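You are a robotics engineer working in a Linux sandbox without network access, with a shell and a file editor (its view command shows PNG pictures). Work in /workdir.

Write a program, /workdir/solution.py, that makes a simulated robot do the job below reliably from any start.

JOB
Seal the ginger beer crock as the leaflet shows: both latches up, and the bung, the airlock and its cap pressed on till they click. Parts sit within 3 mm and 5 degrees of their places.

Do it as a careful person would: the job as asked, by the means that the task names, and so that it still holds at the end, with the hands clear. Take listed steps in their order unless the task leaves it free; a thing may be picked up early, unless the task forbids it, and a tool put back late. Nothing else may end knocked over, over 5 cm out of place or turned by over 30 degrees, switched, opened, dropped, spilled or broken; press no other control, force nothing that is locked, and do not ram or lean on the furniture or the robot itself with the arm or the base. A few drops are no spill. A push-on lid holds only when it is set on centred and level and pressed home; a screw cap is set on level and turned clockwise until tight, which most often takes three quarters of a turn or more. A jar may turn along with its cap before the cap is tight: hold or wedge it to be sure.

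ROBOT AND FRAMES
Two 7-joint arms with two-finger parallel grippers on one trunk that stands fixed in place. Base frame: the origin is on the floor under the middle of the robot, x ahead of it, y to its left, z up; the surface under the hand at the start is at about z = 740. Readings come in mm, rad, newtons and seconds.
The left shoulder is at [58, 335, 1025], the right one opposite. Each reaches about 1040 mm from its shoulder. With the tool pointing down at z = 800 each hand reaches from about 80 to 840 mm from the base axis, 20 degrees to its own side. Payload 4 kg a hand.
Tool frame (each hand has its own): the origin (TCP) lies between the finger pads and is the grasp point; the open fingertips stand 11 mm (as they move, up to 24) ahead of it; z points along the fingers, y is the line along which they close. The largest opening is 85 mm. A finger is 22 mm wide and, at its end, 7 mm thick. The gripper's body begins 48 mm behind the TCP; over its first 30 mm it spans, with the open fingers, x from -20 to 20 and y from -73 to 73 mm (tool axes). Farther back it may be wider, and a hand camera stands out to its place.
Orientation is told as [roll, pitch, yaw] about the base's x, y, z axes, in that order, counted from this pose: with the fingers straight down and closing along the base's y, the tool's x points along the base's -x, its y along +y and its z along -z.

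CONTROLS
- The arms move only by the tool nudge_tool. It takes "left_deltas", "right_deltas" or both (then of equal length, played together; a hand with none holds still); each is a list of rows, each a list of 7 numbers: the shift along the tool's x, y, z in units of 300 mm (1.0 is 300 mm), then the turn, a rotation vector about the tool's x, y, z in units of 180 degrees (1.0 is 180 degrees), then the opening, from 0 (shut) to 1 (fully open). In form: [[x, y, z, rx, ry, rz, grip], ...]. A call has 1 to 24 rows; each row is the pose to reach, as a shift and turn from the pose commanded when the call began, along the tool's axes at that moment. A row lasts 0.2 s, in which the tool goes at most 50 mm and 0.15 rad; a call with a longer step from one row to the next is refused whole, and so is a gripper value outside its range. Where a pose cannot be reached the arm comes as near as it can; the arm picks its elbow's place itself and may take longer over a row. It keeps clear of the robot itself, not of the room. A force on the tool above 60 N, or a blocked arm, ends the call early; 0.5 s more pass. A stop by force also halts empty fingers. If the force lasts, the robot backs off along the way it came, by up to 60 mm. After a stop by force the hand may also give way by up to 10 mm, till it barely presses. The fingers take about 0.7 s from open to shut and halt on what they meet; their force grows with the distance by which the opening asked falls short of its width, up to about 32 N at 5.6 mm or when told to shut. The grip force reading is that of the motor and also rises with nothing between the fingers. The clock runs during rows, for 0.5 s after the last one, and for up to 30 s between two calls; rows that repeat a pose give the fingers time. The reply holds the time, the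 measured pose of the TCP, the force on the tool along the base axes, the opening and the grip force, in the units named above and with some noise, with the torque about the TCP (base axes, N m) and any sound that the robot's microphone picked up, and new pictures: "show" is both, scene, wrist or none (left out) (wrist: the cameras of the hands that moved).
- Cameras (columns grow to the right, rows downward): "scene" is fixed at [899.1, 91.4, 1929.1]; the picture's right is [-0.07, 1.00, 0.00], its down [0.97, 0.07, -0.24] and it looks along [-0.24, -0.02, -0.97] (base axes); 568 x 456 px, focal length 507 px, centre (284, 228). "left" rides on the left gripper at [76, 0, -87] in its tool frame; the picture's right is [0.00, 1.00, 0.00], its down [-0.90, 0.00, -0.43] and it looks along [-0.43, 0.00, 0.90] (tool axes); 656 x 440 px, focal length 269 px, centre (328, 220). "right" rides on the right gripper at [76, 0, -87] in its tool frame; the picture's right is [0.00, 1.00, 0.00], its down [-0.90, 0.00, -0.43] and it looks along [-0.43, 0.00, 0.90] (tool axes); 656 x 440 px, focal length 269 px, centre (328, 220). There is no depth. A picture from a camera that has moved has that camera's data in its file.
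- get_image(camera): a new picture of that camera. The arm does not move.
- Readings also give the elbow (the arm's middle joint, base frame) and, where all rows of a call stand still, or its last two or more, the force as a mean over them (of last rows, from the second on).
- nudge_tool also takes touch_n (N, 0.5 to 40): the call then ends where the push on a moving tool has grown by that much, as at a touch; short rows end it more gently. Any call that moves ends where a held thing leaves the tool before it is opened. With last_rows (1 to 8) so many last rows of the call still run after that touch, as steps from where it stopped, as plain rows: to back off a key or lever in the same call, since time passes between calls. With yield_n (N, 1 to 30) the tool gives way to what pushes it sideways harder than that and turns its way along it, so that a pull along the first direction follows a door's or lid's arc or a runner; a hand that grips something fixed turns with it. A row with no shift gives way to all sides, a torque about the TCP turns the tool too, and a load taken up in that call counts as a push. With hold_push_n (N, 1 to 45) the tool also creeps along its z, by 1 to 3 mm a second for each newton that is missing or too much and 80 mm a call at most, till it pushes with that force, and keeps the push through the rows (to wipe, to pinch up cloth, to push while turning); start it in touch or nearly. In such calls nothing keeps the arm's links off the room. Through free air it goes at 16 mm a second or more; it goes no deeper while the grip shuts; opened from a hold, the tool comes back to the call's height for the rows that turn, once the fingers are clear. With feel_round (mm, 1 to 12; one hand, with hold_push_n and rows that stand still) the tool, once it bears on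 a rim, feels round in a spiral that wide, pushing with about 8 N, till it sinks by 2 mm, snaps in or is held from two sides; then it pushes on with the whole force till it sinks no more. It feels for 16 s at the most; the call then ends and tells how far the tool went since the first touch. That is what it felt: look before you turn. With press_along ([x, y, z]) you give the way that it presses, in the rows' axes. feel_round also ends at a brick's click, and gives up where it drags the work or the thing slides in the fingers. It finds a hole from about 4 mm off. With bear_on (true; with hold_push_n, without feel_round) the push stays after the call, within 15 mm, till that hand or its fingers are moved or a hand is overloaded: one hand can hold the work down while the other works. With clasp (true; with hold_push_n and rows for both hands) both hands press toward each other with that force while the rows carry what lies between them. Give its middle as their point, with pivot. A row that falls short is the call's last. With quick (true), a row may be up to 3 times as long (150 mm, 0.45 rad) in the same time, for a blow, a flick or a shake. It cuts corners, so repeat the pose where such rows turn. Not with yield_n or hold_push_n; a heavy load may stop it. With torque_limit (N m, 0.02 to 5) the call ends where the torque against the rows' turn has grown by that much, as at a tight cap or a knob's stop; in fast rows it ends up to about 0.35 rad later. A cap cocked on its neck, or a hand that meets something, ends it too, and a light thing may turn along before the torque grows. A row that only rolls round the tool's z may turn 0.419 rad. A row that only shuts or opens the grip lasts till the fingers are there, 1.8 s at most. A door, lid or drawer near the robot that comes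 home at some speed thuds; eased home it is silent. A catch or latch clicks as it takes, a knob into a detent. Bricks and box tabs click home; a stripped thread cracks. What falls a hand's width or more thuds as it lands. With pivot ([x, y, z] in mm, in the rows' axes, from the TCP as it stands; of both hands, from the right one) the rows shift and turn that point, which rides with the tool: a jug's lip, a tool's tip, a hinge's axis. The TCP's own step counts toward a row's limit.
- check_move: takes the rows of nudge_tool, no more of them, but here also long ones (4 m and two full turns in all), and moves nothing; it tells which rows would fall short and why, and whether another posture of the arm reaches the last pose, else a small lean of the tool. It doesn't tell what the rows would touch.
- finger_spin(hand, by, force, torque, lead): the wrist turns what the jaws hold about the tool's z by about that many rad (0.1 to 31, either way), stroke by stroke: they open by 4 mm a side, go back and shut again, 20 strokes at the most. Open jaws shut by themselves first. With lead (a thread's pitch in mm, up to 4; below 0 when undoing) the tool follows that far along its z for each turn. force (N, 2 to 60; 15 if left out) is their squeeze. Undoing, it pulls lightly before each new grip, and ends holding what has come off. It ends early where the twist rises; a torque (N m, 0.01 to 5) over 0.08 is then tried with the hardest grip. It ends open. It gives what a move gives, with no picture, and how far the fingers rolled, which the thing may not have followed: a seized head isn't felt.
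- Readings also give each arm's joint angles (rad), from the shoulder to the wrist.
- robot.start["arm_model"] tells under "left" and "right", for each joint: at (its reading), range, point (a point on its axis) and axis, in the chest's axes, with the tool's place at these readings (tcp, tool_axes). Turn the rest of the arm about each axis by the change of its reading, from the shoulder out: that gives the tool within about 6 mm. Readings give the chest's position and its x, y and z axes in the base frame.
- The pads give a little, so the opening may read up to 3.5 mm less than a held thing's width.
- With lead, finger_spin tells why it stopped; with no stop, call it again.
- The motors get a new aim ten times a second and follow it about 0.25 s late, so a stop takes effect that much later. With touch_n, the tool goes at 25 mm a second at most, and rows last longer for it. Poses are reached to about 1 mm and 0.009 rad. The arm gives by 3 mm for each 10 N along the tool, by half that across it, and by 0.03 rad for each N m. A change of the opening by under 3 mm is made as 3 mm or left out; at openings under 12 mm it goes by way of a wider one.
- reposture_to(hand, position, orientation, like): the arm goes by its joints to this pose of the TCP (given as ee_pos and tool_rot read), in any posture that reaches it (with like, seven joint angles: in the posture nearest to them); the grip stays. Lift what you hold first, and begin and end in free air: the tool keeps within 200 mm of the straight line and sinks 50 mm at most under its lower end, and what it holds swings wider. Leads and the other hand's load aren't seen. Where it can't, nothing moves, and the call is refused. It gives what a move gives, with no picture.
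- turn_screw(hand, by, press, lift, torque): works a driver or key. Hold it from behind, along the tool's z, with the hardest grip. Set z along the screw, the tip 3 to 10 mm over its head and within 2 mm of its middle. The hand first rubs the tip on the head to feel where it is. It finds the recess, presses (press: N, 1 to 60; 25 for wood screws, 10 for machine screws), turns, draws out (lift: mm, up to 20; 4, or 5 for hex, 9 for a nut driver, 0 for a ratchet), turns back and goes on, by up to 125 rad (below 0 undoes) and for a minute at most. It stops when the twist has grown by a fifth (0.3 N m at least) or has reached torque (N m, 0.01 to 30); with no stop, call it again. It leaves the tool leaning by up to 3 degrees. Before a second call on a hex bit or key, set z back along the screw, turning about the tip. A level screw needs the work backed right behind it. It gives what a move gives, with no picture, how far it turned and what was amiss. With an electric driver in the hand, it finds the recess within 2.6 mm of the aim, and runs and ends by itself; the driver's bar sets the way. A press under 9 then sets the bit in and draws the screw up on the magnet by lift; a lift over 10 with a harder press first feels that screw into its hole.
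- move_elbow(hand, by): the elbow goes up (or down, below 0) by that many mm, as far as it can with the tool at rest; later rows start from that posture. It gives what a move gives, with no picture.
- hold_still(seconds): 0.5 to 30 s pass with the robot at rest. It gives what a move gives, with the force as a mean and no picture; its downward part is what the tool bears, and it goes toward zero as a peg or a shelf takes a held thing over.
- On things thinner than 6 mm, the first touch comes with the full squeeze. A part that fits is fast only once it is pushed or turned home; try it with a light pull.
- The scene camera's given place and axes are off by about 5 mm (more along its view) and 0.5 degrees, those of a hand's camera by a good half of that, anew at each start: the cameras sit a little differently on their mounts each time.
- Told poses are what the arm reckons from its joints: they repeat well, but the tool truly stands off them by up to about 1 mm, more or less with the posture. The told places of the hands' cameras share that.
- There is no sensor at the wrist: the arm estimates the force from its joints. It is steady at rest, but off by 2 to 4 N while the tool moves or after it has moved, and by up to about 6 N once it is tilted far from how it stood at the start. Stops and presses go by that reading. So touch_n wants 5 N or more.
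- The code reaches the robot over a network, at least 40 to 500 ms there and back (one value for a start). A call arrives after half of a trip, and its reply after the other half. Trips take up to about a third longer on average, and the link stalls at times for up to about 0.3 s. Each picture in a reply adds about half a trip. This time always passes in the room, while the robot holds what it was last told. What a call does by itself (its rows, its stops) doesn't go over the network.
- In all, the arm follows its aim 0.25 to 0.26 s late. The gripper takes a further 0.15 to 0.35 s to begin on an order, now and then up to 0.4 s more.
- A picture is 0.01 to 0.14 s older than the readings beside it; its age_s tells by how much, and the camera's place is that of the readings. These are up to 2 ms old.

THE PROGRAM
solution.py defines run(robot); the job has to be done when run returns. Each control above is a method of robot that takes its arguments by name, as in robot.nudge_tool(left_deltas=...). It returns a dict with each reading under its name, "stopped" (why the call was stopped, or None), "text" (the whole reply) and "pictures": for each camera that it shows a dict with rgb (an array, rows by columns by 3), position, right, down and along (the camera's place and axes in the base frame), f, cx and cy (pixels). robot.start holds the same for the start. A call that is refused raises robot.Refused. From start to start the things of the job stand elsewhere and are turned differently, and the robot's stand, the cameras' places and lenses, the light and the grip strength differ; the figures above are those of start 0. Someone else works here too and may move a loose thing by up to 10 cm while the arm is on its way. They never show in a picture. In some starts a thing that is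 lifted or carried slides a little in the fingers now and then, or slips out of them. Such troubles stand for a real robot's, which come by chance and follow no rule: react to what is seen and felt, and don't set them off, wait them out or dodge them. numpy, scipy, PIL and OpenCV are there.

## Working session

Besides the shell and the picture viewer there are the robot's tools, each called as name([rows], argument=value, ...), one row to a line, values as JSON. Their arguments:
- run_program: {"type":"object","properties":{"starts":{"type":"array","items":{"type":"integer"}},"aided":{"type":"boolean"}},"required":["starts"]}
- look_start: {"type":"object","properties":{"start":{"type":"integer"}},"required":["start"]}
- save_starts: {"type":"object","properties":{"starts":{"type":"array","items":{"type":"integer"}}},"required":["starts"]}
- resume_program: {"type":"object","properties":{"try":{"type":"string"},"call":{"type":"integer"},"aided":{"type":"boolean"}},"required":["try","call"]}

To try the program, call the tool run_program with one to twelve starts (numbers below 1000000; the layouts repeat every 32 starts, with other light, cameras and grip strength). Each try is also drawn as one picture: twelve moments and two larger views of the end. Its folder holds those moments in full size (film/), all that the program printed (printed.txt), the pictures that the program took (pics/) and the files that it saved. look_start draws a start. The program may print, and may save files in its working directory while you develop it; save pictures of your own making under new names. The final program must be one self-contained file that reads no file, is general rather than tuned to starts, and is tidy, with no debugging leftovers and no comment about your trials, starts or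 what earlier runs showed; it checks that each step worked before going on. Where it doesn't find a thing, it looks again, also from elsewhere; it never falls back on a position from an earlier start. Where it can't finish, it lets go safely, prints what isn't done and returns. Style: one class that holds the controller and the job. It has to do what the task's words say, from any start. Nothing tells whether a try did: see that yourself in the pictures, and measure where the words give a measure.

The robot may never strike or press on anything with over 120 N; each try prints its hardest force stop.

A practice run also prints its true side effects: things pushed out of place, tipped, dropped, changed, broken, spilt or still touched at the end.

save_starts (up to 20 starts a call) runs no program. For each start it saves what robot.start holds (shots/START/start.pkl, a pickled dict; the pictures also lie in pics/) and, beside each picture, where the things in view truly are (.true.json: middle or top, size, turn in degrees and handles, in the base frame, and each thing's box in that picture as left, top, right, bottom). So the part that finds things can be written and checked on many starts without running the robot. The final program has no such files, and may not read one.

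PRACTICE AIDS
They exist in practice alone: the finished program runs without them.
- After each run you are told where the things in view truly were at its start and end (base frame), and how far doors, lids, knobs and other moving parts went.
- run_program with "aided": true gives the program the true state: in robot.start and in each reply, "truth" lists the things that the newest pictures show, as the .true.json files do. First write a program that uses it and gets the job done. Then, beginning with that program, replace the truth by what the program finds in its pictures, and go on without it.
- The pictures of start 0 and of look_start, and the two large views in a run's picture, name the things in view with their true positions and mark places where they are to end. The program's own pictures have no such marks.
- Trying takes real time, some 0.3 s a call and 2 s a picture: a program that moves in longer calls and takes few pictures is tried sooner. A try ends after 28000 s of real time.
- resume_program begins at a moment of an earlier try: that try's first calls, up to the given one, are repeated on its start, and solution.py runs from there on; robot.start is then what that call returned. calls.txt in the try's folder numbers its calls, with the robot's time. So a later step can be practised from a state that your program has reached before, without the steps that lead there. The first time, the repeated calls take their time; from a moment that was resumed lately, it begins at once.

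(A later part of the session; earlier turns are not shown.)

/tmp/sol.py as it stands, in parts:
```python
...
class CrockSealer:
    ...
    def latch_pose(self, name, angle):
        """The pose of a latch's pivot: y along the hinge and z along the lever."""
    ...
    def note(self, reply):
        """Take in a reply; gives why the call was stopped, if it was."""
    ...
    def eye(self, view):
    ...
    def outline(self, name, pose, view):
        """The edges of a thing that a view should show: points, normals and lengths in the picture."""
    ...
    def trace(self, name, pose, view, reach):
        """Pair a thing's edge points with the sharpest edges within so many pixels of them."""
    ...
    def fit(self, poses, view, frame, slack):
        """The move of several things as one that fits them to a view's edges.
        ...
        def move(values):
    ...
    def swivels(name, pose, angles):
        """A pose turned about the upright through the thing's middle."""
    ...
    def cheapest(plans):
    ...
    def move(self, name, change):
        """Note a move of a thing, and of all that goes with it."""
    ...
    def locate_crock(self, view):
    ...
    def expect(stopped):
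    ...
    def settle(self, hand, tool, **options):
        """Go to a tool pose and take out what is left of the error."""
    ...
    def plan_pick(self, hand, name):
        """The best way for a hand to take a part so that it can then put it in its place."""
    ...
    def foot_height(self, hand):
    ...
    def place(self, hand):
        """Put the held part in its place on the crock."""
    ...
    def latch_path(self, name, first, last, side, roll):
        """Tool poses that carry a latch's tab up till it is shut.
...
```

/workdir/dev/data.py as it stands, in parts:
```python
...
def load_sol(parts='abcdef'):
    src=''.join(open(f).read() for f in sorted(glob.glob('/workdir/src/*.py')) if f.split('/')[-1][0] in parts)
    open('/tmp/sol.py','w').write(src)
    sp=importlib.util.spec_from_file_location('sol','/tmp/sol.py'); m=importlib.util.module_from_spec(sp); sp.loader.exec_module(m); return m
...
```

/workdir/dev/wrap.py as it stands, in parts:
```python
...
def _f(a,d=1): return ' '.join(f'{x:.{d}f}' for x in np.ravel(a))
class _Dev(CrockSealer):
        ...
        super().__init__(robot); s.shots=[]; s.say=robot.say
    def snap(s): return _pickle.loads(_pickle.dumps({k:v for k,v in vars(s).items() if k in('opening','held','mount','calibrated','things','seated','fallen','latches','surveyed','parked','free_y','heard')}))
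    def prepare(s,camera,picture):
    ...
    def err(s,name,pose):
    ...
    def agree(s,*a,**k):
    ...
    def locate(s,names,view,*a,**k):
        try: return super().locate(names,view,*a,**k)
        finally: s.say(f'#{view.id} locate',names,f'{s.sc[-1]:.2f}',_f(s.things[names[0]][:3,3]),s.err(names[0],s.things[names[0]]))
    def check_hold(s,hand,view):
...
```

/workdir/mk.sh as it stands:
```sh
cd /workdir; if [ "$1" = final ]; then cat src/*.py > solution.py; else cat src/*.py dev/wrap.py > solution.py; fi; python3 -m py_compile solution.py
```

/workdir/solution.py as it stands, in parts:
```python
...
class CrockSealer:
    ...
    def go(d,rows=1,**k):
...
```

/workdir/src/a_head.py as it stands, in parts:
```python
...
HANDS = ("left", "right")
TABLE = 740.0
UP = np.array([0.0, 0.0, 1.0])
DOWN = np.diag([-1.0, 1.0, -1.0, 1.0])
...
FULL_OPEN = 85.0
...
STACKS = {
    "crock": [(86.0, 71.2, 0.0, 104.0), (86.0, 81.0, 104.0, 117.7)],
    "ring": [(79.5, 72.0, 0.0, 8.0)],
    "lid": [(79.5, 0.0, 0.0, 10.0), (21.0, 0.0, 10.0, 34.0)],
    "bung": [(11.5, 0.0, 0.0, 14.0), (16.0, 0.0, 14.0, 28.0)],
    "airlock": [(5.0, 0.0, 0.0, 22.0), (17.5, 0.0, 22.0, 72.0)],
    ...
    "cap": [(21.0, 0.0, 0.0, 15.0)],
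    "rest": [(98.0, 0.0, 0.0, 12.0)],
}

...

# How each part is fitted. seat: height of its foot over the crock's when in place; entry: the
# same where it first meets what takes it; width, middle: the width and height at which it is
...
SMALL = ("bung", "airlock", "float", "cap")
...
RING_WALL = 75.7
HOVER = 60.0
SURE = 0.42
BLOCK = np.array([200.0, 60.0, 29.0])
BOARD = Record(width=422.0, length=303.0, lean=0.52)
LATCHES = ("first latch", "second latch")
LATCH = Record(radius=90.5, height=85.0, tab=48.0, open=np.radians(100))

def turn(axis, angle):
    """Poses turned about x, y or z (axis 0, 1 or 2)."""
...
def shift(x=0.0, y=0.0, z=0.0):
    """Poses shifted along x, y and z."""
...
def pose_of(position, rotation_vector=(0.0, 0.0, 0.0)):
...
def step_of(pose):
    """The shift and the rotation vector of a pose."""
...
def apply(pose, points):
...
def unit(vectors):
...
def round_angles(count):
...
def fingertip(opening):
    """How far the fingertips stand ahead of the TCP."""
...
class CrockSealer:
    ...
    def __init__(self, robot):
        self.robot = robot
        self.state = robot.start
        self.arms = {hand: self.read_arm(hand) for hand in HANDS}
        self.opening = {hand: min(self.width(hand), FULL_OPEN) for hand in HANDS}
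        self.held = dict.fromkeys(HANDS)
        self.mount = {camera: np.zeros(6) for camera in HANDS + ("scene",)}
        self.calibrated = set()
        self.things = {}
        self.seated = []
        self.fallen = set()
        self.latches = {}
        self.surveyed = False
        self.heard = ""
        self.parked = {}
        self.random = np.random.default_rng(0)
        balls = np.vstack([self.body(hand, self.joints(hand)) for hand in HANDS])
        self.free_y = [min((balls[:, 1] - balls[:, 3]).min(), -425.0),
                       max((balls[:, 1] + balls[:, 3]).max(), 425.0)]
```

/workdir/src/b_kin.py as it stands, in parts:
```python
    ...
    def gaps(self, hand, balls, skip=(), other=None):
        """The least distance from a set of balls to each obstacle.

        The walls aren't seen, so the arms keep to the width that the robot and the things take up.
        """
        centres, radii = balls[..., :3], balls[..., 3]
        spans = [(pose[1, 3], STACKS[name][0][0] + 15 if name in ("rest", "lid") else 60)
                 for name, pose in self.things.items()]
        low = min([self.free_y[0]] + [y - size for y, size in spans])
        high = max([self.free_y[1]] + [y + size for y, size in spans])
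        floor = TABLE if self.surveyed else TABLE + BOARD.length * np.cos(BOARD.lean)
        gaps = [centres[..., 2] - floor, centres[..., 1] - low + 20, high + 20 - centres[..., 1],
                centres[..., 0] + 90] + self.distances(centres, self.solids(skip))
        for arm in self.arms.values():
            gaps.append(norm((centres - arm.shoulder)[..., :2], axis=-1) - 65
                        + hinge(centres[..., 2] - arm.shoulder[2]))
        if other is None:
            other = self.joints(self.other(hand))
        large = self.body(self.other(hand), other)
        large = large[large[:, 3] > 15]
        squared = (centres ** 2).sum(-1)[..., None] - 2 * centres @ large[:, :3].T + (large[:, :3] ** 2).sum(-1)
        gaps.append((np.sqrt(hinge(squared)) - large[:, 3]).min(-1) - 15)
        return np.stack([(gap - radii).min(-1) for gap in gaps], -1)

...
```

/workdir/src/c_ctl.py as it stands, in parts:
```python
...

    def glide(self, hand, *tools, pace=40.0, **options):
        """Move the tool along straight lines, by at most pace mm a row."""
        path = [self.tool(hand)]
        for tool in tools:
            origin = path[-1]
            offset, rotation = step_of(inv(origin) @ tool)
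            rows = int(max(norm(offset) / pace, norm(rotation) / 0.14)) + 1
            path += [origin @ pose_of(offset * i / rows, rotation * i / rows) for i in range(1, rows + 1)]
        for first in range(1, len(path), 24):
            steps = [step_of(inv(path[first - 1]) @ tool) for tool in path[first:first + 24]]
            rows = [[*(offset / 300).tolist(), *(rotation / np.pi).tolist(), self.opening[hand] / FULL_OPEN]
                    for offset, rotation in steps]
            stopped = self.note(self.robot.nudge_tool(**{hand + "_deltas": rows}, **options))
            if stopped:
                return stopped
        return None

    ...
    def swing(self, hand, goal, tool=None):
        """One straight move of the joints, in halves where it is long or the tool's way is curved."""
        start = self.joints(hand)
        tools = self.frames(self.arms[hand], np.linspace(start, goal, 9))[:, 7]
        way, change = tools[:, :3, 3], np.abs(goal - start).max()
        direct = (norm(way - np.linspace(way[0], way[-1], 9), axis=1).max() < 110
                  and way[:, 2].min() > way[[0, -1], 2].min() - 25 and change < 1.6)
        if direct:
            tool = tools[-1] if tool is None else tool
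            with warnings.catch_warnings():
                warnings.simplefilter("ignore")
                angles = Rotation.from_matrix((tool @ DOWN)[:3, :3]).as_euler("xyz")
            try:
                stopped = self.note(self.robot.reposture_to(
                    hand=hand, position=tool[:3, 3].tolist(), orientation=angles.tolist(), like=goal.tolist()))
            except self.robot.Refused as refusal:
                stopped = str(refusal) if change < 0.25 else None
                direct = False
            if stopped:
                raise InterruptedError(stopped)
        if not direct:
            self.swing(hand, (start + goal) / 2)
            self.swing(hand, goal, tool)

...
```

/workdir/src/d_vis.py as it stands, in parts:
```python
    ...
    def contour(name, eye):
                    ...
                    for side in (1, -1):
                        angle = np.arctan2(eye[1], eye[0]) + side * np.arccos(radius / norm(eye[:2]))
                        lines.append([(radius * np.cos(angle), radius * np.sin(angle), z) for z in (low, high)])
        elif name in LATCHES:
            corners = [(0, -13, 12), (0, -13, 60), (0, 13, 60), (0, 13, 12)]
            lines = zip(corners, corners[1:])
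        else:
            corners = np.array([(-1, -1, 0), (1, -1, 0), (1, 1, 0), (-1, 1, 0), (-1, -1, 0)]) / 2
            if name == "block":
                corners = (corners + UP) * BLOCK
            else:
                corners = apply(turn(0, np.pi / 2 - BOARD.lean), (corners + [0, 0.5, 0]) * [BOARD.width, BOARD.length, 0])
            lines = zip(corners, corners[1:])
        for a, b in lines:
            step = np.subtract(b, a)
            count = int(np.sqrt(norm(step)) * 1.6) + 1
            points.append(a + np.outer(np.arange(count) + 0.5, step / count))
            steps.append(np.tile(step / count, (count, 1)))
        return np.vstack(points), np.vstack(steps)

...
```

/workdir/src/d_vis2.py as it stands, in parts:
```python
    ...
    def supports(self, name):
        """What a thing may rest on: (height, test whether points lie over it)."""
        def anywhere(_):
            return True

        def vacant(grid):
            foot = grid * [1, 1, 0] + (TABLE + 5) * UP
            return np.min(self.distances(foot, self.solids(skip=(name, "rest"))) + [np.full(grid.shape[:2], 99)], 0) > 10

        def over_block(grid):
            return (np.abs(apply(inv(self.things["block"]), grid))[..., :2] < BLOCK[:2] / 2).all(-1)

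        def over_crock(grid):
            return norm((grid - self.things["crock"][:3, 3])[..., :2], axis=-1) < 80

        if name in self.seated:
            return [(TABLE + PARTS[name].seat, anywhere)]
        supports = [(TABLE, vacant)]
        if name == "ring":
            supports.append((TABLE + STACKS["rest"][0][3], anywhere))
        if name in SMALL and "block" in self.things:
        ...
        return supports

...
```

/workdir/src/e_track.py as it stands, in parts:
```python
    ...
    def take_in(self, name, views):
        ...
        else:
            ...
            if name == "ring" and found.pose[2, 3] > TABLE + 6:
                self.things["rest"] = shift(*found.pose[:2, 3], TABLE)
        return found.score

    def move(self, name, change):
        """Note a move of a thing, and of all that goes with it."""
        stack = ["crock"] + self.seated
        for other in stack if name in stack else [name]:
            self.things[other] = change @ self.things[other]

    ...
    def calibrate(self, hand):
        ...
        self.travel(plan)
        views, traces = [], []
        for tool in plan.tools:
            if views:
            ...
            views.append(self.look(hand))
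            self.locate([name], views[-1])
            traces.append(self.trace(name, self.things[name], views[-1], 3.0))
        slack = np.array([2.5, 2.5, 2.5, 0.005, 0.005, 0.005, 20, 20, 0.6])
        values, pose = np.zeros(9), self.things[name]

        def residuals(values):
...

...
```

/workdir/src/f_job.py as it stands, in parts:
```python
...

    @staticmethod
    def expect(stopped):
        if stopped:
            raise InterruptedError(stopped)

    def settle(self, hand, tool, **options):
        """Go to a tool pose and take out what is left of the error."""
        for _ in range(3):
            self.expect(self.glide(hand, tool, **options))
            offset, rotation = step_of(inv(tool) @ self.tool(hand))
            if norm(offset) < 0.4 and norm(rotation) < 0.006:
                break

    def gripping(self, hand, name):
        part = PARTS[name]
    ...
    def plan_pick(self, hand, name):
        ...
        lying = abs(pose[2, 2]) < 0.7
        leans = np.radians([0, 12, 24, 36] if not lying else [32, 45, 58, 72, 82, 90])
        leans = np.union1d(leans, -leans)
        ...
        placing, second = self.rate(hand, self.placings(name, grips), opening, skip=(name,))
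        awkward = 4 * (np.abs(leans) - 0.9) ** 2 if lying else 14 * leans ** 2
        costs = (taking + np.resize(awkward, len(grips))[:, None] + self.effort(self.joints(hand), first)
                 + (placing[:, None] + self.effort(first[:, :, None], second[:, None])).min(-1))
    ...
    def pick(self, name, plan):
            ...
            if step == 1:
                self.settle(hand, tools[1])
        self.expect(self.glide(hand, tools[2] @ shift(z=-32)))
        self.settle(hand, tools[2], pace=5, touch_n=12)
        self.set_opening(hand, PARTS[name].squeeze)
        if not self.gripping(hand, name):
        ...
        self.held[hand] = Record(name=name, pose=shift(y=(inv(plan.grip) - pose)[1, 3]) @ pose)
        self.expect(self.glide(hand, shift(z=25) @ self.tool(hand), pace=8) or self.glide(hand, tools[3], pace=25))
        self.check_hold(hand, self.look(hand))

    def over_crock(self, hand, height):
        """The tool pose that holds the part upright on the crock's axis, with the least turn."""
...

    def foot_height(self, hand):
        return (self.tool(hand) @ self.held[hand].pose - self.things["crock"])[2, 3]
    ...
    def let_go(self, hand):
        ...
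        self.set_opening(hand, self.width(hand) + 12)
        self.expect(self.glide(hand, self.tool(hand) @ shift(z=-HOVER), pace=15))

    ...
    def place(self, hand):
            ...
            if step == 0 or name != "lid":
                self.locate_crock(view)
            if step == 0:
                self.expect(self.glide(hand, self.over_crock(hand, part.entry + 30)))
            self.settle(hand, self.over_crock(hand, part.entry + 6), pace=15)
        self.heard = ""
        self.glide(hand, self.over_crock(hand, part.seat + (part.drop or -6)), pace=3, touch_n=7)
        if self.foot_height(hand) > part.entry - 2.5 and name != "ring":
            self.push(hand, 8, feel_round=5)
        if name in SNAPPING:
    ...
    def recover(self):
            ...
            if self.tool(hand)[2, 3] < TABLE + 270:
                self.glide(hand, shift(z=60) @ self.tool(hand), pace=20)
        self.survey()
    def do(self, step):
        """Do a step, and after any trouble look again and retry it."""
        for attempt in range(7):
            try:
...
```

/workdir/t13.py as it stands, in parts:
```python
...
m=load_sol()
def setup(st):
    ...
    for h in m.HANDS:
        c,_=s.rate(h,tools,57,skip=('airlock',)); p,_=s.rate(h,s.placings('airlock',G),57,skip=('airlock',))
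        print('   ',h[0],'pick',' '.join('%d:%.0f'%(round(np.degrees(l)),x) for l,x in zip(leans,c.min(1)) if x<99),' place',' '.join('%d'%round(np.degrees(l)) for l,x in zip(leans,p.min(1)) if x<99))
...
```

View /workdir/m.png

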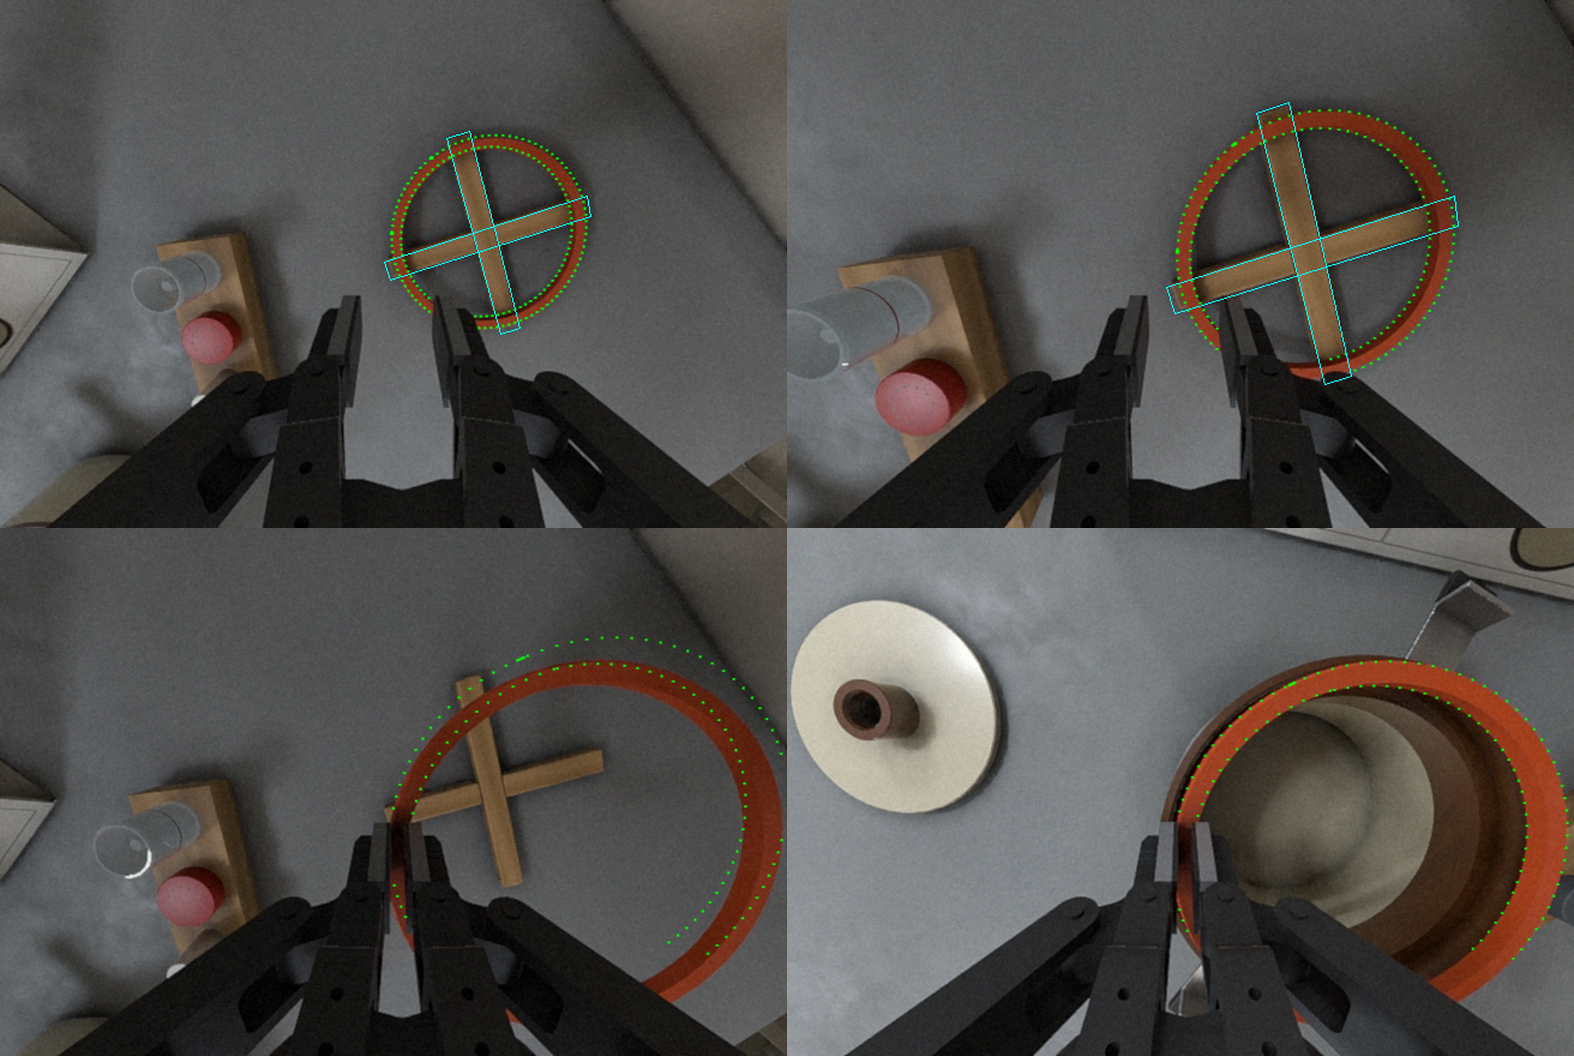

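```bash
cd /workdir; cat > dev/ed.py <<'E'
import glob
def rep(a,b,n=1):
    hits=[f for f in sorted(glob.glob('/workdir/src/*.py')) if a in open(f).read()]
    assert len(hits)==1,(len(hits),a[:70])
    s=open(hits[0]).read(); assert n==0 or s.count(a)==n,(s.count(a),a[:70])
    open(hits[0],'w').write(s.replace(a,b))
def fn(name,new):
    "replace method `name` (with its decorator) by new text"
    import re
    for f in sorted(glob.glob('/workdir/src/*.py')):
        s=open(f).read(); k=re.search(r'(    @staticmethod\n)?    def '+name+r'\(',s)
        if k:
            e=re.search(r'\n(?=    def |    @static|    # ---|\ndef run)',s[k.end():]); j=k.end()+e.start()+1 if e else len(s)
            open(f,'w').write(s[:k.start()]+(new.strip('\n')+'\n\n' if new.strip() else '')+s[j:]); return
    raise KeyError(name)
E
python3 - <<'E'
from dev.ed import *
rep('''    "rest": [(98.0, 0.0, 0.0, 12.0)],
''','')
rep('''BLOCK = np.array([200.0, 60.0, 29.0])
''','''BLOCK = np.array([200.0, 60.0, 29.0])
REST = np.array([170.0, 18.0, 12.0])
BOXES = {"block": [BLOCK], "rest": [REST, REST[[1, 0, 2]]]}
''')
rep('''        if name == "block":
            return [(pose @ shift(z=BLOCK[2] / 2), BLOCK / 2, None)]
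''','''        if name in BOXES:
            return [(pose @ shift(z=size[2] / 2), size / 2, None) for size in BOXES[name]]
''')
rep('''STACKS[name][0][0] + 15 if name in ("rest", "lid") else 60)''','''113 if name in ("rest", "lid") else 60)''')
rep('''            if name == "block":
                corners = (corners + UP) * BLOCK
            else:
                corners = apply(turn(0, np.pi / 2 - BOARD.lean), (corners + [0, 0.5, 0]) * [BOARD.width, BOARD.length, 0])
            lines = zip(corners, corners[1:])
''','''            if name in BOXES:
                faces = [(corners + UP) * size for size in BOXES[name]]
            else:
                faces = [apply(turn(0, np.pi / 2 - BOARD.lean), (corners + [0, 0.5, 0]) * [BOARD.width, BOARD.length, 0])]
            lines = [line for face in faces for line in zip(face, face[1:])]
''')
rep('TABLE + STACKS["rest"][0][3]','TABLE + REST[2]')
rep('''                self.things["rest"] = shift(*found.pose[:2, 3], TABLE)
''','''                crosses = shift(*found.pose[:2, 3], TABLE) @ turn(2, round_angles(120)[:30])
                self.things["rest"] = self.agree("rest", crosses, views, 8).pose
''')
s=open('src/a_head.py').read(); i=s.index('# How each part is fitted'); j=s.index('SMALL =')
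s=s[:i]+'''# How each part is fitted. seat: the height of its foot over the crock's when it is in place; depth:
# how far it is lowered after it first meets what takes it; width, middle: the width and height at
# which it is held; floor: the height on it that the fingertips stay above; squeeze: the opening
# asked; rim: for a part that is dropped in, the height that the fingertips can't pass.
PARTS = {
    "ring": Record(seat=104, depth=12, width=8, middle=4, floor=1, squeeze=0, rim=118),
    "lid": Record(seat=112, depth=6, width=42, middle=26, floor=14, squeeze=0, rim=None),
    "bung": Record(seat=132, depth=14, width=32, middle=23, floor=16, squeeze=0, rim=None),
    "airlock": Record(seat=138, depth=22, width=35, middle=47, floor=25, squeeze=0, rim=None),
    "float": Record(seat=166, depth=22, width=23, middle=33, floor=24, squeeze=20, rim=210),
    "cap": Record(seat=198, depth=12, width=42, middle=9, floor=3, squeeze=0, rim=None),
}
'''+s[j:]
s=s.replace('''        self.held = dict''','''        self.aim = {hand: self.tool(hand) for hand in HANDS}
        self.held = dict''')
open('src/a_head.py','w').write(s)
fn('glide','''
    def glide(self, hand, *tools, pace=40.0, **options):
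        """Move the tool along straight lines, by at most pace mm a row."""
        path = [self.aim[hand]]
        for tool in tools:
            origin = path[-1]
            offset, rotation = step_of(inv(origin) @ tool)
            rows = int(max(norm(offset) / pace, norm(rotation) / 0.14)) + 1
            path += [origin @ pose_of(offset * i / rows, rotation * i / rows) for i in range(1, rows + 1)]
        for first in range(1, len(path), 24):
            stopped = self.play(hand, path[first:first + 24], **options)
            if stopped:
                return stopped
        return None
''')
fn('stay','''
    def play(self, hand, tools, **options):
        """One call of the arm, with a row for each tool pose; gives why it was stopped, if it was."""
        steps = [step_of(inv(self.aim[hand]) @ tool) for tool in tools]
        rows = [[*(offset / 300).tolist(), *(rotation / np.pi).tolist(), self.opening[hand] / FULL_OPEN]
                for offset, rotation in steps]
        stopped = self.note(self.robot.nudge_tool(**{hand + "_deltas": rows}, **options))
        self.aim[hand] = self.tool(hand) if stopped or "hold_push_n" in options else tools[-1]
        return stopped

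    def stay(self, hand, rows, **options):
        return self.play(hand, [self.aim[hand]] * rows, **options)
''')
rep('''like=goal.tolist()))
''','''like=goal.tolist()))
                self.aim[hand] = self.tool(hand) if stopped else tool
''')
fn('settle','')
rep('''                self.settle(hand, tools[1])
        self.expect(self.glide(hand, tools[2] @ shift(z=-32)))
        self.settle(hand, tools[2], pace=5, touch_n=12)
''','''                self.expect(self.glide(hand, tools[1]))
        self.expect(self.glide(hand, tools[2] @ shift(z=-35)) or self.glide(hand, tools[2], pace=5, touch_n=12))
''')
fn('grips','''
    @staticmethod
    def grips(name, leans, lying):
        """Tool poses in a part's frame that hold it across its axis and lean from it by these angles."""
        part, sine, cosine = PARTS[name], np.abs(np.sin(leans)), np.cos(leans)
        if name == "ring":
            walls = shift(0, np.array([1, -1, 1, -1]) * RING_WALL, part.floor + np.array([0, 0, 2, 2]))
            return (walls[:, None] @ turn(1, leans) @ DOWN @ shift(z=-fingertip(part.width))).reshape(-1, 4, 4)
        height = np.maximum(part.middle, part.floor + 11 * sine + 7 * cosine)
        depth = np.minimum(12, (height - part.floor - 11 * sine) / np.maximum(cosine, 0.01))
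        if lying:
            depth = np.minimum(depth, (part.width / 2 - 3.5 - 11 * np.abs(cosine)) / np.maximum(sine, 0.01))
        return shift(z=height) @ turn(1, leans) @ DOWN @ shift(z=depth - fingertip(part.width))
''')
fn('placings','''
    def releases(self, name, grips):
        """For grips on an upright part: the tool poses at which it is let go in its place."""
        part, crock = PARTS[name], shift(*self.things["crock"][:3, 3])
        if not part.rim:
            return crock @ shift(z=part.seat) @ grips
        tips = (grips @ shift(z=fingertip(part.width)))[..., :3, 3]
        lowest = tips[..., 2] - 11 * np.abs(grips[..., 2, 0])
        if name == "ring":
            # Its far side is dipped into the mouth first.
            wall = turn(2, np.arctan2(tips[..., 1], tips[..., 0])) @ shift(RING_WALL)
            grips = wall @ turn(1, -0.06) @ inv(wall) @ grips
        return crock @ shift(z=np.maximum(part.rim + 2 - lowest, part.seat)) @ grips

    def placings(self, name, grips):
        """For each grip and way round: the poses to look at a part's place, over it, in it and drawn back."""
        last, depth = self.releases(name, turn(2, round_angles(24)) @ grips[..., None, :, :]), PARTS[name].depth
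        peek = shift(z=depth + 45) @ last @ shift(y=110 * (name == "lid"))
        return np.stack([peek, shift(z=depth + 6) @ last, last, last @ shift(z=-HOVER)], -3)
''')
rep('''        costs = (taking + np.resize(awkward, len(grips))[:, None] + self''','''        awkward = np.resize(awkward, len(grips)) + 0.5 * (name == "ring") * (grips[:, 2, 3] - grips[:, 2, 3].min())
        costs = (taking + awkward[:, None] + self''')
rep("np.radians([0, 12, 24, 36] if","np.radians([0, 10, 20, 32] if")
fn('over_crock','''
    def over_crock(self, hand, rise):
        """The tool pose, nearest to the present one, that is so far over where the part is let go."""
        held = self.held[hand]
        part = self.aim[hand] @ held.pose
        righting = Rotation.align_vectors([UP], [part[:3, 2]])[0].as_rotvec()
        grip = pose_of(np.zeros(3), righting) @ shift(*-part[:3, 3]) @ self.aim[hand]
        return shift(z=rise) @ self.releases(held.name, grip)
''')
fn('foot_height','')
rep('''                self.expect(self.glide(hand, self.over_crock(hand, part.entry + 30)))
            self.settle(hand, self.over_crock(hand, part.entry + 6), pace=15)
        self.heard = ""
        self.glide(hand, self.over_crock(hand, part.seat + (part.drop or -6)), pace=3, touch_n=7)
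        if self.foot_height(hand) > part.entry - 2.5 and name != "ring":
''','''                self.expect(self.glide(hand, self.over_crock(hand, part.depth + 30)))
            self.expect(self.glide(hand, self.over_crock(hand, part.depth + 6), pace=15))
        self.heard = ""
        release = self.over_crock(hand, 0)
        self.glide(hand, shift(z=0 if part.rim else -6) @ release, pace=3, touch_n=7)
        if (self.tool(hand) - release)[2, 3] > part.depth - 2.5:
''')
rep('''            self.locate_crock(view)
            path = self.latch_path(name, *plan.way)
            self.settle(hand, path[0] @ shift(z=-HOVER if step == 1 else -25))
        self.settle(hand, path[0], pace=5, touch_n=12)
''','''            self.locate(["lid", "crock", name] if step == 1 else [name, "lid", "crock"], view)
            path = self.latch_path(name, *plan.way)
            self.expect(self.glide(hand, path[0] @ shift(z=-HOVER if step == 1 else -25)))
        self.expect(self.glide(hand, path[0], pace=5, touch_n=12))
''')
rep("self.tool(hand) @ shift(z=-HOVER)","self.aim[hand] @ shift(z=-HOVER)",2)
rep("shift(z=25) @ self.tool(hand)","shift(z=25) @ self.aim[hand]")
rep("shift(z=60) @ self.tool(hand)","shift(z=60) @ self.aim[hand]")
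rep('''        stack = ["crock"] + self.seated
        for other in stack if name in stack else [name]:''','''        stack = ["crock"] + self.seated
        for other in stack if name in stack or name in LATCHES else [name]:''')
fn('locate','''
    def pose(self, name):
        return self.latch_pose(name, self.latches[name]) if name in LATCHES else self.things[name]

    def locate(self, names, view):
        """Measure things that stand together, and about where they were last seen."""
        name = next((name for name in names if self.outline(name, self.pose(name), view).share > 0.25), names[0])
        pose = self.pose(name)
        lying = name in SMALL and abs(pose[2, 2]) < 0.7
        turns = np.add.outer([0, 180], np.arange(-15, 16, 5)).ravel() if lying else [0]
        found = self.agree(name, self.swivels(name, pose, turns), [view], 6 if name in LATCHES else 14)
        if found.score < SURE * 0.8:
            raise InterruptedError(f"the {name} isn't where it was")
        self.move(name, found.pose @ inv(pose))
        turning = 0.1 if lying else 0.02 * any(other in LATCHES for other in names)
        self.move(name, self.fit({other: self.pose(other) for other in names}, view,
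                                 shift(*found.pose[:3, 3]), (4, 4, 0, 0, 0, turning)))
''')
rep('''            self.locate([name], views[-1])
            traces.append(self.trace(name, self.things[name], views[-1], 3.0))
        slack = np.array([2.5, 2.5, 2.5, 0.005, 0.005, 0.005, 20, 20, 0.6])
        values, pose = np.zeros(9), self.things[name]
''','''            sight = unit(tool[:3, 3] - self.eye(views[-1])[:3, 3] + 100 * tool[:3, 2])
            found = self.agree(name, shift(*np.outer(sight, np.arange(-16, 17, 2))) @ pose, views[-1:], 18)
            if found.score < SURE:
                raise InterruptedError("the crock isn't where it was")
            seen = self.fit({name: found.pose}, views[-1], found.pose, (4, 4, 4, 0, 0, 0)) @ found.pose
            traces.append(self.trace(name, seen, views[-1], 2.0))
        slack = np.array([2.5, 2.5, 5, 0.005, 0.005, 0.005, 20, 20, 0.6])
        values = np.zeros(9)
''')
rep("        views, traces = [], []\n","        pose, views, traces = self.things[name], [], []\n")
s=open('dev/wrap.py').read()
s=s.replace("_f(s.things[names[0]][:3,3]),s.err(names[0],s.things[names[0]]))","_f(s.pose(names[0])[:3,3]),s.err(names[0],s.pose(names[0])) or s.err('lid',s.things['lid']))").replace("in('opening',","in('opening','aim',")
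open('dev/wrap.py','w').write(s)
E
sh mk.sh; rm /tmp/th*.pkl; cat > t12.py <<'E'
from t13 import *
import time
from multiprocessing import Pool
def one(st):
    s,S=setup(st); out=f'{st} '
    p=s.cheapest(s.plan_pick(h,'ring') for h in m.HANDS)
    return out+('NONE' if not p else '%s%.0f %d %.0f'%(p.hand[0],p.cost,round(np.degrees(np.arccos(-p.grip[2,2]))),(p.grip@[0,0,24,1])[2]))
if __name__=='__main__':
    with Pool(2) as p: print(p.map(one,range(32,64)))
E
OMP_NUM_THREADS=1 python3 t12.py
```

```text
Sorry: IndentationError: expected an indented block after function definition on line 816 (solution.py, line 817)Traceback (most recent call last):
  File "/workdir/t12.py", line 1, in <module>
    from t13 import *
  File "/workdir/t13.py", line 2, in <module>
    m=load_sol()
  File "/workdir/dev/data.py", line 8, in load_sol
    sp=importlib.util.spec_from_file_location('sol','/tmp/sol.py'); m=importlib.util.module_from_spec(sp); sp.loader.exec_module(m); return m
                                                                                                           ~~~~~~~~~~~~~~~~~~~~~^^^
  File "/tmp/sol.py", line 817
    """The tool pose, nearest to the present one, that is so far over where the part is let go."""
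    ^^^^^^^^^^^^^^^^^^^^^^^^^^^^^^^^^^^^^^^^^^^^^^^^^^^^^^^^^^^^^^^^^^^^^^^^^^^^^^^^^^^^^^^^^^^^^^
IndentationError: expected an indented block after function definition on line 816
```

```bash
cd /workdir; sed -n 810,826p /tmp/sol.py | cut -c1-100; grep -n "def over_crock" -B3 -A12 src/f_job.py | cut -c1-100
```

```text
            foot = grid * [1, 1, 0] + (TABLE + 5) * UP
            return np.min(self.distances(foot, self.solids(skip=(name, "rest"))) + [np.full(grid.sha

        def over_block(grid):
            return (np.abs(apply(inv(self.things["block"]), grid))[..., :2] < BLOCK[:2] / 2).all(-1)

        def over_crock(self, hand, rise):
        """The tool pose, nearest to the present one, that is so far over where the part is let go."
        held = self.held[hand]
        part = self.aim[hand] @ held.pose
        righting = Rotation.align_vectors([UP], [part[:3, 2]])[0].as_rotvec()
        grip = pose_of(np.zeros(3), righting) @ shift(*-part[:3, 3]) @ self.aim[hand]
        return shift(z=rise) @ self.releases(held.name, grip)

    def ways_to_rest(self, name):
        """The sets of poses in which a thing may rest on a level face, over the origin."""
        if name == "block":
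109-        self.expect(self.glide(hand, shift(z=25) @ self.aim[hand], pace=8) or self.glide(hand, t
110-        self.check_hold(hand, self.look(hand))
111-
112:    def over_crock(self, hand, height):
113-        """The tool pose that holds the part upright on the crock's axis, with the least turn.""
114-        part = self.tool(hand) @ self.held[hand].pose
115-        righting = Rotation.align_vectors([UP], [part[:3, 2]])[0].as_rotvec()
116-        goal = pose_of(self.things["crock"][:3, 3] + height * UP, righting) @ shift(*-part[:3, 3
117-        return goal @ self.tool(hand)
118-
119-    def push(self, hand, force, rows=6, **options):
120-        """Press straight down with a force."""
121-        down = (self.tool(hand)[:3, :3].T @ -UP).tolist()
122-        return self.stay(hand, rows, hold_push_n=force, press_along=down, **options)
123-
124-    def press(self, hand):
```

```bash
cd /workdir; sed -i "s/re.search(r'(    @staticmethod\\\\n)?    def '+name+r'\\\\(',s)/re.search(r'(?m)^(    @staticmethod\\\\n)?    def '+name+r'\\\\(',s)/" dev/ed.py; grep -n "k=re" dev/ed.py; python3 - <<'E'
from dev.ed import *
s=open('src/d_vis2.py').read(); i=s.index('        def over_crock(self'); j=s.index('    def ways_to_rest')
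new=s[i+4:j]
s=s[:i]+'''        def over_lid(grid):
            return norm((grid - self.things["lid"][:3, 3])[..., :2], axis=-1) < 80

        if name in self.seated:
            return [(TABLE + PARTS[name].seat, anywhere)]
        supports = [(TABLE, vacant)]
        if name == "ring":
            supports.append((TABLE + REST[2], anywhere))
        if name in SMALL and "block" in self.things:
            supports.append((TABLE + BLOCK[2], over_block))
        if name in SMALL and name in self.fallen:
            supports.append((self.things["lid"][2, 3] + STACKS["lid"][0][3], over_lid))
        return supports

'''+s[j:]
open('src/d_vis2.py','w').write(s)
fn('over_crock',new)
E
sh mk.sh; OMP_NUM_THREADS=1 python3 t12.py
```

```text
11:        s=open(f).read(); k=re.search(r'(?m)^(    @staticmethod\n)?    def '+name+r'\(',s)
['32 l10 10 1', '33 r10 10 1', '34 r10 10 1', '35 r10 0 1', '36 r10 10 1', '37 l10 10 1', '38 r10 10 1', '39 r10 10 1', '40 r10 10 1', '41 r10 20 1', '42 r10 10 1', '43 r10 10 1', '44 r10 20 1', '45 r10 10 1', '46 r11 20 1', '47 r10 10 1', '48 r10 20 1', '49 r10 10 1', '50 r10 10 1', '51 r10 10 1', '52 r10 0 1', '53 r10 10 1', '54 r10 0 1', '55 r10 0 1', '56 r10 10 1', '57 r10 10 1', '58 r10 10 1', '59 r10 10 1', '60 r10 10 1', '61 r10 10 1', '62 r10 10 1', '63 r10 10 1']
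```

```bash
cd /workdir; python3 - <<'E'
from dev.ed import *
rep("else 14 * leans ** 2","else 8 * np.abs(leans)")
rep("for attempt in range(7)","for attempt in range(4)")
E
sh mk.sh; cat > lg.sh <<'E'
# usage: lg.sh run_dir
grep -v -e take_in -e "recover None" /workdir/runs/$1/log.txt | sed -e "s/stopped in row [0-9]* ([a-z]* hand): //; s/the force on the tool changed.*/TOUCH/; s/{'touch_n': \([0-9]*\)}/t\1/; s/'hold_push_n': /push/; s/ tilt 0.0\/0//; s/nudge //" | cut -c1-150
E
```

```text
(no output)
```

run_program(starts=[19,6,10,2], aided=true)

```text
start 19: the program ran to its end; ended at 370 s after 220 calls; force stops 0; side effects: none; picture: runs/017_start19/film.png
truly, at the start (base frame, mm): stoneware crock middle [536.0, -15.0, 799.0], turned 134.0 degrees; sealing ring middle [592.0, -474.0, 756.0], turned -90.0 degrees; crock lid middle [618.0, 286.0, 757.0], turned -51.0 degrees; airlock float middle [582.0, -228.0, 787.0], turned -93.0 degrees; rubber bung middle [532.0, -226.0, 783.0], turned -93.0 degrees; airlock middle [716.0, -119.0, 757.0], turned -68.0 degrees; airlock cap middle [627.0, -230.0, 776.0], turned -93.0 degrees; right crock latch middle [451.0, 76.0, 821.0], turned to 100.0 degrees (shut 0.0, open 100.0); left crock latch middle [622.0, -105.0, 821.0], turned to 100.0 degrees (shut 0.0, open 100.0); wooden parts block middle [607.0, -229.0, 754.0], turned -93.0 degrees
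truly, at the end (base frame, mm): stoneware crock middle [537.0, -16.0, 799.0], turned 133.0 degrees; sealing ring middle [538.0, -15.0, 848.0], turned -46.0 degrees; crock lid middle [538.0, -15.0, 869.0], turned -97.0 degrees; airlock float middle [582.0, -228.0, 787.0], turned -93.0 degrees; rubber bung middle [536.0, -15.0, 895.0], turned -81.0 degrees; airlock middle [716.0, -119.0, 757.0], turned -68.0 degrees; airlock cap middle [627.0, -230.0, 776.0], turned -93.0 degrees; right crock latch middle [477.0, 49.0, 859.0], turned to -0.0 degrees (shut 0.0, open 100.0); leaflet middle [884.0, -5.0, 873.0], turned -89.0 degrees; left crock latch middle [598.0, -81.0, 859.0], turned to -0.0 degrees (shut 0.0, open 100.0); wooden parts block middle [607.0, -229.0, 754.0], turned -93.0 degrees
truly, parts that move: right crock latch turns from 0 (shut) to 100 (open) degrees: 100 at the start, -0 to 100 on the way, -0 at the end; left crock latch turns from 0 (shut) to 100 (open) degrees: 100 at the start, -0 to 100 on the way, -0 at the end
bung: the bung doesn't sit right
bung: the bung isn't to be seen
bung: the bung isn't to be seen
bung: the bung isn't to be seen
Traceback (most recent call last):
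  File "solution.py", line 1436, in run
    try: s.run()
         ~~~~~^^
  File "solution.py", line 1363, in run
    self.do(step)
    ~~~~~~~^^^^^^
  File "solution.py", line 1433, in do
    s.say('=====',step,f'cpu {_time.process_time():.0f}'); return super().do(step)
                                                                  ~~~~~~~~~~^^^^^^
  File "solution.py", line 1359, in do
    raise RuntimeError(f"the {step} couldn't be done")
RuntimeError: the bung couldn't be done
t 369.5 calls 220 pics 75 seated 2

start 6: the program ran to its end; ended at 375 s after 213 calls; force stops 0; side effects: none; picture: runs/017_start6/film.png
truly, at the start (base frame, mm): stoneware crock middle [589.0, 12.0, 799.0], turned 55.0 degrees; sealing ring middle [741.0, -394.0, 756.0], turned -101.0 degrees; crock lid middle [680.0, 353.0, 757.0], turned -46.0 degrees; airlock float middle [749.0, -198.0, 787.0], turned -106.0 degrees; rubber bung middle [701.0, -184.0, 783.0], turned -106.0 degrees; airlock middle [583.0, -198.0, 757.0], turned -49.0 degrees; airlock cap middle [792.0, -211.0, 776.0], turned -106.0 degrees; left crock latch middle [517.0, -90.0, 821.0], turned to 100.0 degrees (shut 0.0, open 100.0); right crock latch middle [661.0, 114.0, 821.0], turned to 100.0 degrees (shut 0.0, open 100.0)
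truly, at the end (base frame, mm): stoneware crock middle [590.0, 12.0, 799.0], turned 55.0 degrees; sealing ring middle [589.0, 12.0, 848.0], turned -70.0 degrees; crock lid middle [590.0, 12.0, 869.0], turned -91.0 degrees; airlock float middle [749.0, -198.0, 787.0], turned -106.0 degrees; rubber bung middle [589.0, 12.0, 895.0], turned -89.0 degrees; airlock middle [583.0, -198.0, 757.0], turned -49.0 degrees; airlock cap middle [792.0, -211.0, 776.0], turned -106.0 degrees; right crock latch middle [641.0, 84.0, 859.0], turned to -0.0 degrees (shut 0.0, open 100.0); leaflet middle [948.0, 84.0, 873.0], turned -93.0 degrees; left crock latch middle [539.0, -61.0, 859.0], turned to -0.0 degrees (shut 0.0, open 100.0)
truly, parts that move: left crock latch turns from 0 (shut) to 100 (open) degrees: 100 at the start, -0 to 100 on the way, -0 at the end; right crock latch turns from 0 (shut) to 100 (open) degrees: 100 at the start, -0 to 100 on the way, -0 at the end
bung: the bung doesn't sit right
bung: the bung isn't to be seen
bung: the bung isn't to be seen
bung: the bung isn't to be seen
Traceback (most recent call last):
  File "solution.py", line 1436, in run
    try: s.run()
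         ~~~~~^^
  File "solution.py", line 1363, in run
    self.do(step)
    ~~~~~~~^^^^^^
  File "solution.py", line 1433, in do
    s.say('=====',step,f'cpu {_time.process_time():.0f}'); return super().do(step)
                                                                  ~~~~~~~~~~^^^^^^
  File "solution.py", line 1359, in do
    raise RuntimeError(f"the {step} couldn't be done")
RuntimeError: the bung couldn't be done
t 374.8 calls 213 pics 72 seated 2

start 10: the program ran to its end; ended at 507 s after 253 calls; force stops 0; side effects: none; picture: runs/017_start10/film.png
truly, at the start (base frame, mm): stoneware crock middle [598.0, -37.0, 799.0], turned -16.0 degrees; sealing ring middle [558.0, -514.0, 756.0], turned -117.0 degrees; crock lid middle [592.0, 270.0, 757.0], turned -138.0 degrees; airlock float middle [628.0, -269.0, 787.0], turned -128.0 degrees; rubber bung middle [589.0, -239.0, 783.0], turned -128.0 degrees; airlock middle [707.0, -331.0, 783.0], turned -128.0 degrees; airlock cap middle [664.0, -297.0, 776.0], turned -128.0 degrees; left crock latch middle [478.0, -4.0, 821.0], turned to 100.0 degrees (shut 0.0, open 100.0); wooden parts block middle [648.0, -285.0, 754.0], turned -128.0 degrees; wooden cross rest middle [558.0, -514.0, 746.0], turned -117.0 degrees; right crock latch middle [718.0, -71.0, 821.0], turned to 100.0 degrees (shut 0.0, open 100.0)
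truly, at the end (base frame, mm): stoneware crock middle [603.0, -38.0, 799.0], turned -16.0 degrees; sealing ring middle [602.0, -38.0, 848.0], turned -85.0 degrees; crock lid middle [604.0, -37.0, 869.0], turned 161.0 degrees; airlock float middle [589.0, 26.0, 873.0], turned -171.0 degrees; rubber bung middle [604.0, -38.0, 887.0], turned -94.0 degrees; airlock middle [604.0, -40.0, 915.0], turned -91.0 degrees; airlock cap middle [664.0, -297.0, 776.0], turned -128.0 degrees; right crock latch middle [688.0, -62.0, 859.0], turned to -0.0 degrees (shut 0.0, open 100.0); left crock latch middle [517.0, -14.0, 859.0], turned to -0.0 degrees (shut 0.0, open 100.0); leaflet middle [881.0, -45.0, 873.0], turned -88.0 degrees
truly, parts that move: left crock latch turns from 0 (shut) to 100 (open) degrees: 100 at the start, -0 to 100 on the way, -0 at the end; right crock latch turns from 0 (shut) to 100 (open) degrees: 100 at the start, -0 to 100 on the way, -0 at the end
float: the float doesn't sit right
float: the float isn't to be seen
float: the float isn't to be seen
float: the float isn't to be seen
Traceback (most recent call last):
  File "solution.py", line 1436, in run
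    try: s.run()
         ~~~~~^^
  File "solution.py", line 1363, in run
    self.do(step)
    ~~~~~~~^^^^^^
  File "solution.py", line 1433, in do
    s.say('=====',step,f'cpu {_time.process_time():.0f}'); return super().do(step)
                                                                  ~~~~~~~~~~^^^^^^
  File "solution.py", line 1359, in do
    raise RuntimeError(f"the {step} couldn't be done")
RuntimeError: the float couldn't be done
t 505.9 calls 253 pics 81 seated 4

start 2: the program ran to its end; ended at 396 s after 221 calls; force stops 0; side effects: none; picture: runs/017_start2/film.png
truly, at the start (base frame, mm): stoneware crock middle [599.0, 51.0, 799.0], turned 33.0 degrees; sealing ring middle [761.0, -387.0, 756.0], turned -96.0 degrees; crock lid middle [619.0, 324.0, 757.0], turned -152.0 degrees; airlock float middle [630.0, -140.0, 787.0], turned -93.0 degrees; rubber bung middle [580.0, -137.0, 783.0], turned -93.0 degrees; airlock middle [816.0, -2.0, 757.0], turned 39.0 degrees; airlock cap middle [675.0, -143.0, 776.0], turned -93.0 degrees; left crock latch middle [494.0, -17.0, 821.0], turned to 100.0 degrees (shut 0.0, open 100.0); right crock latch middle [704.0, 118.0, 821.0], turned to 100.0 degrees (shut 0.0, open 100.0); wooden parts block middle [655.0, -141.0, 754.0], turned -93.0 degrees
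truly, at the end (base frame, mm): stoneware crock middle [598.0, 52.0, 799.0], turned 33.0 degrees; sealing ring middle [597.0, 53.0, 848.0], turned -53.0 degrees; crock lid middle [600.0, 53.0, 869.0], turned 164.0 degrees; airlock float middle [630.0, -140.0, 787.0], turned -93.0 degrees; rubber bung middle [599.0, 52.0, 895.0], turned -72.0 degrees; airlock middle [816.0, -2.0, 757.0], turned 39.0 degrees; airlock cap middle [675.0, -143.0, 776.0], turned -93.0 degrees; right crock latch middle [673.0, 100.0, 859.0], turned to -0.0 degrees (shut 0.0, open 100.0); left crock latch middle [523.0, 4.0, 859.0], turned to -0.0 degrees (shut 0.0, open 100.0); leaflet middle [994.0, 22.0, 873.0], turned -90.0 degrees
truly, parts that move: left crock latch turns from 0 (shut) to 100 (open) degrees: 100 at the start, -0 to 100 on the way, -0 at the end; right crock latch turns from 0 (shut) to 100 (open) degrees: 100 at the start, -0 to 100 on the way, -0 at the end
bung: the bung doesn't sit right
bung: the bung isn't to be seen
bung: the bung isn't to be seen
bung: the bung isn't to be seen
Traceback (most recent call last):
  File "solution.py", line 1436, in run
    try: s.run()
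         ~~~~~^^
  File "solution.py", line 1363, in run
    self.do(step)
    ~~~~~~~^^^^^^
  File "solution.py", line 1433, in do
    s.say('=====',step,f'cpu {_time.process_time():.0f}'); return super().do(step)
                                                                  ~~~~~~~~~~^^^^^^
  File "solution.py", line 1359, in do
    raise RuntimeError(f"the {step} couldn't be done")
RuntimeError: the bung couldn't be done
t 395.7 calls 221 pics 73 seated 2
```

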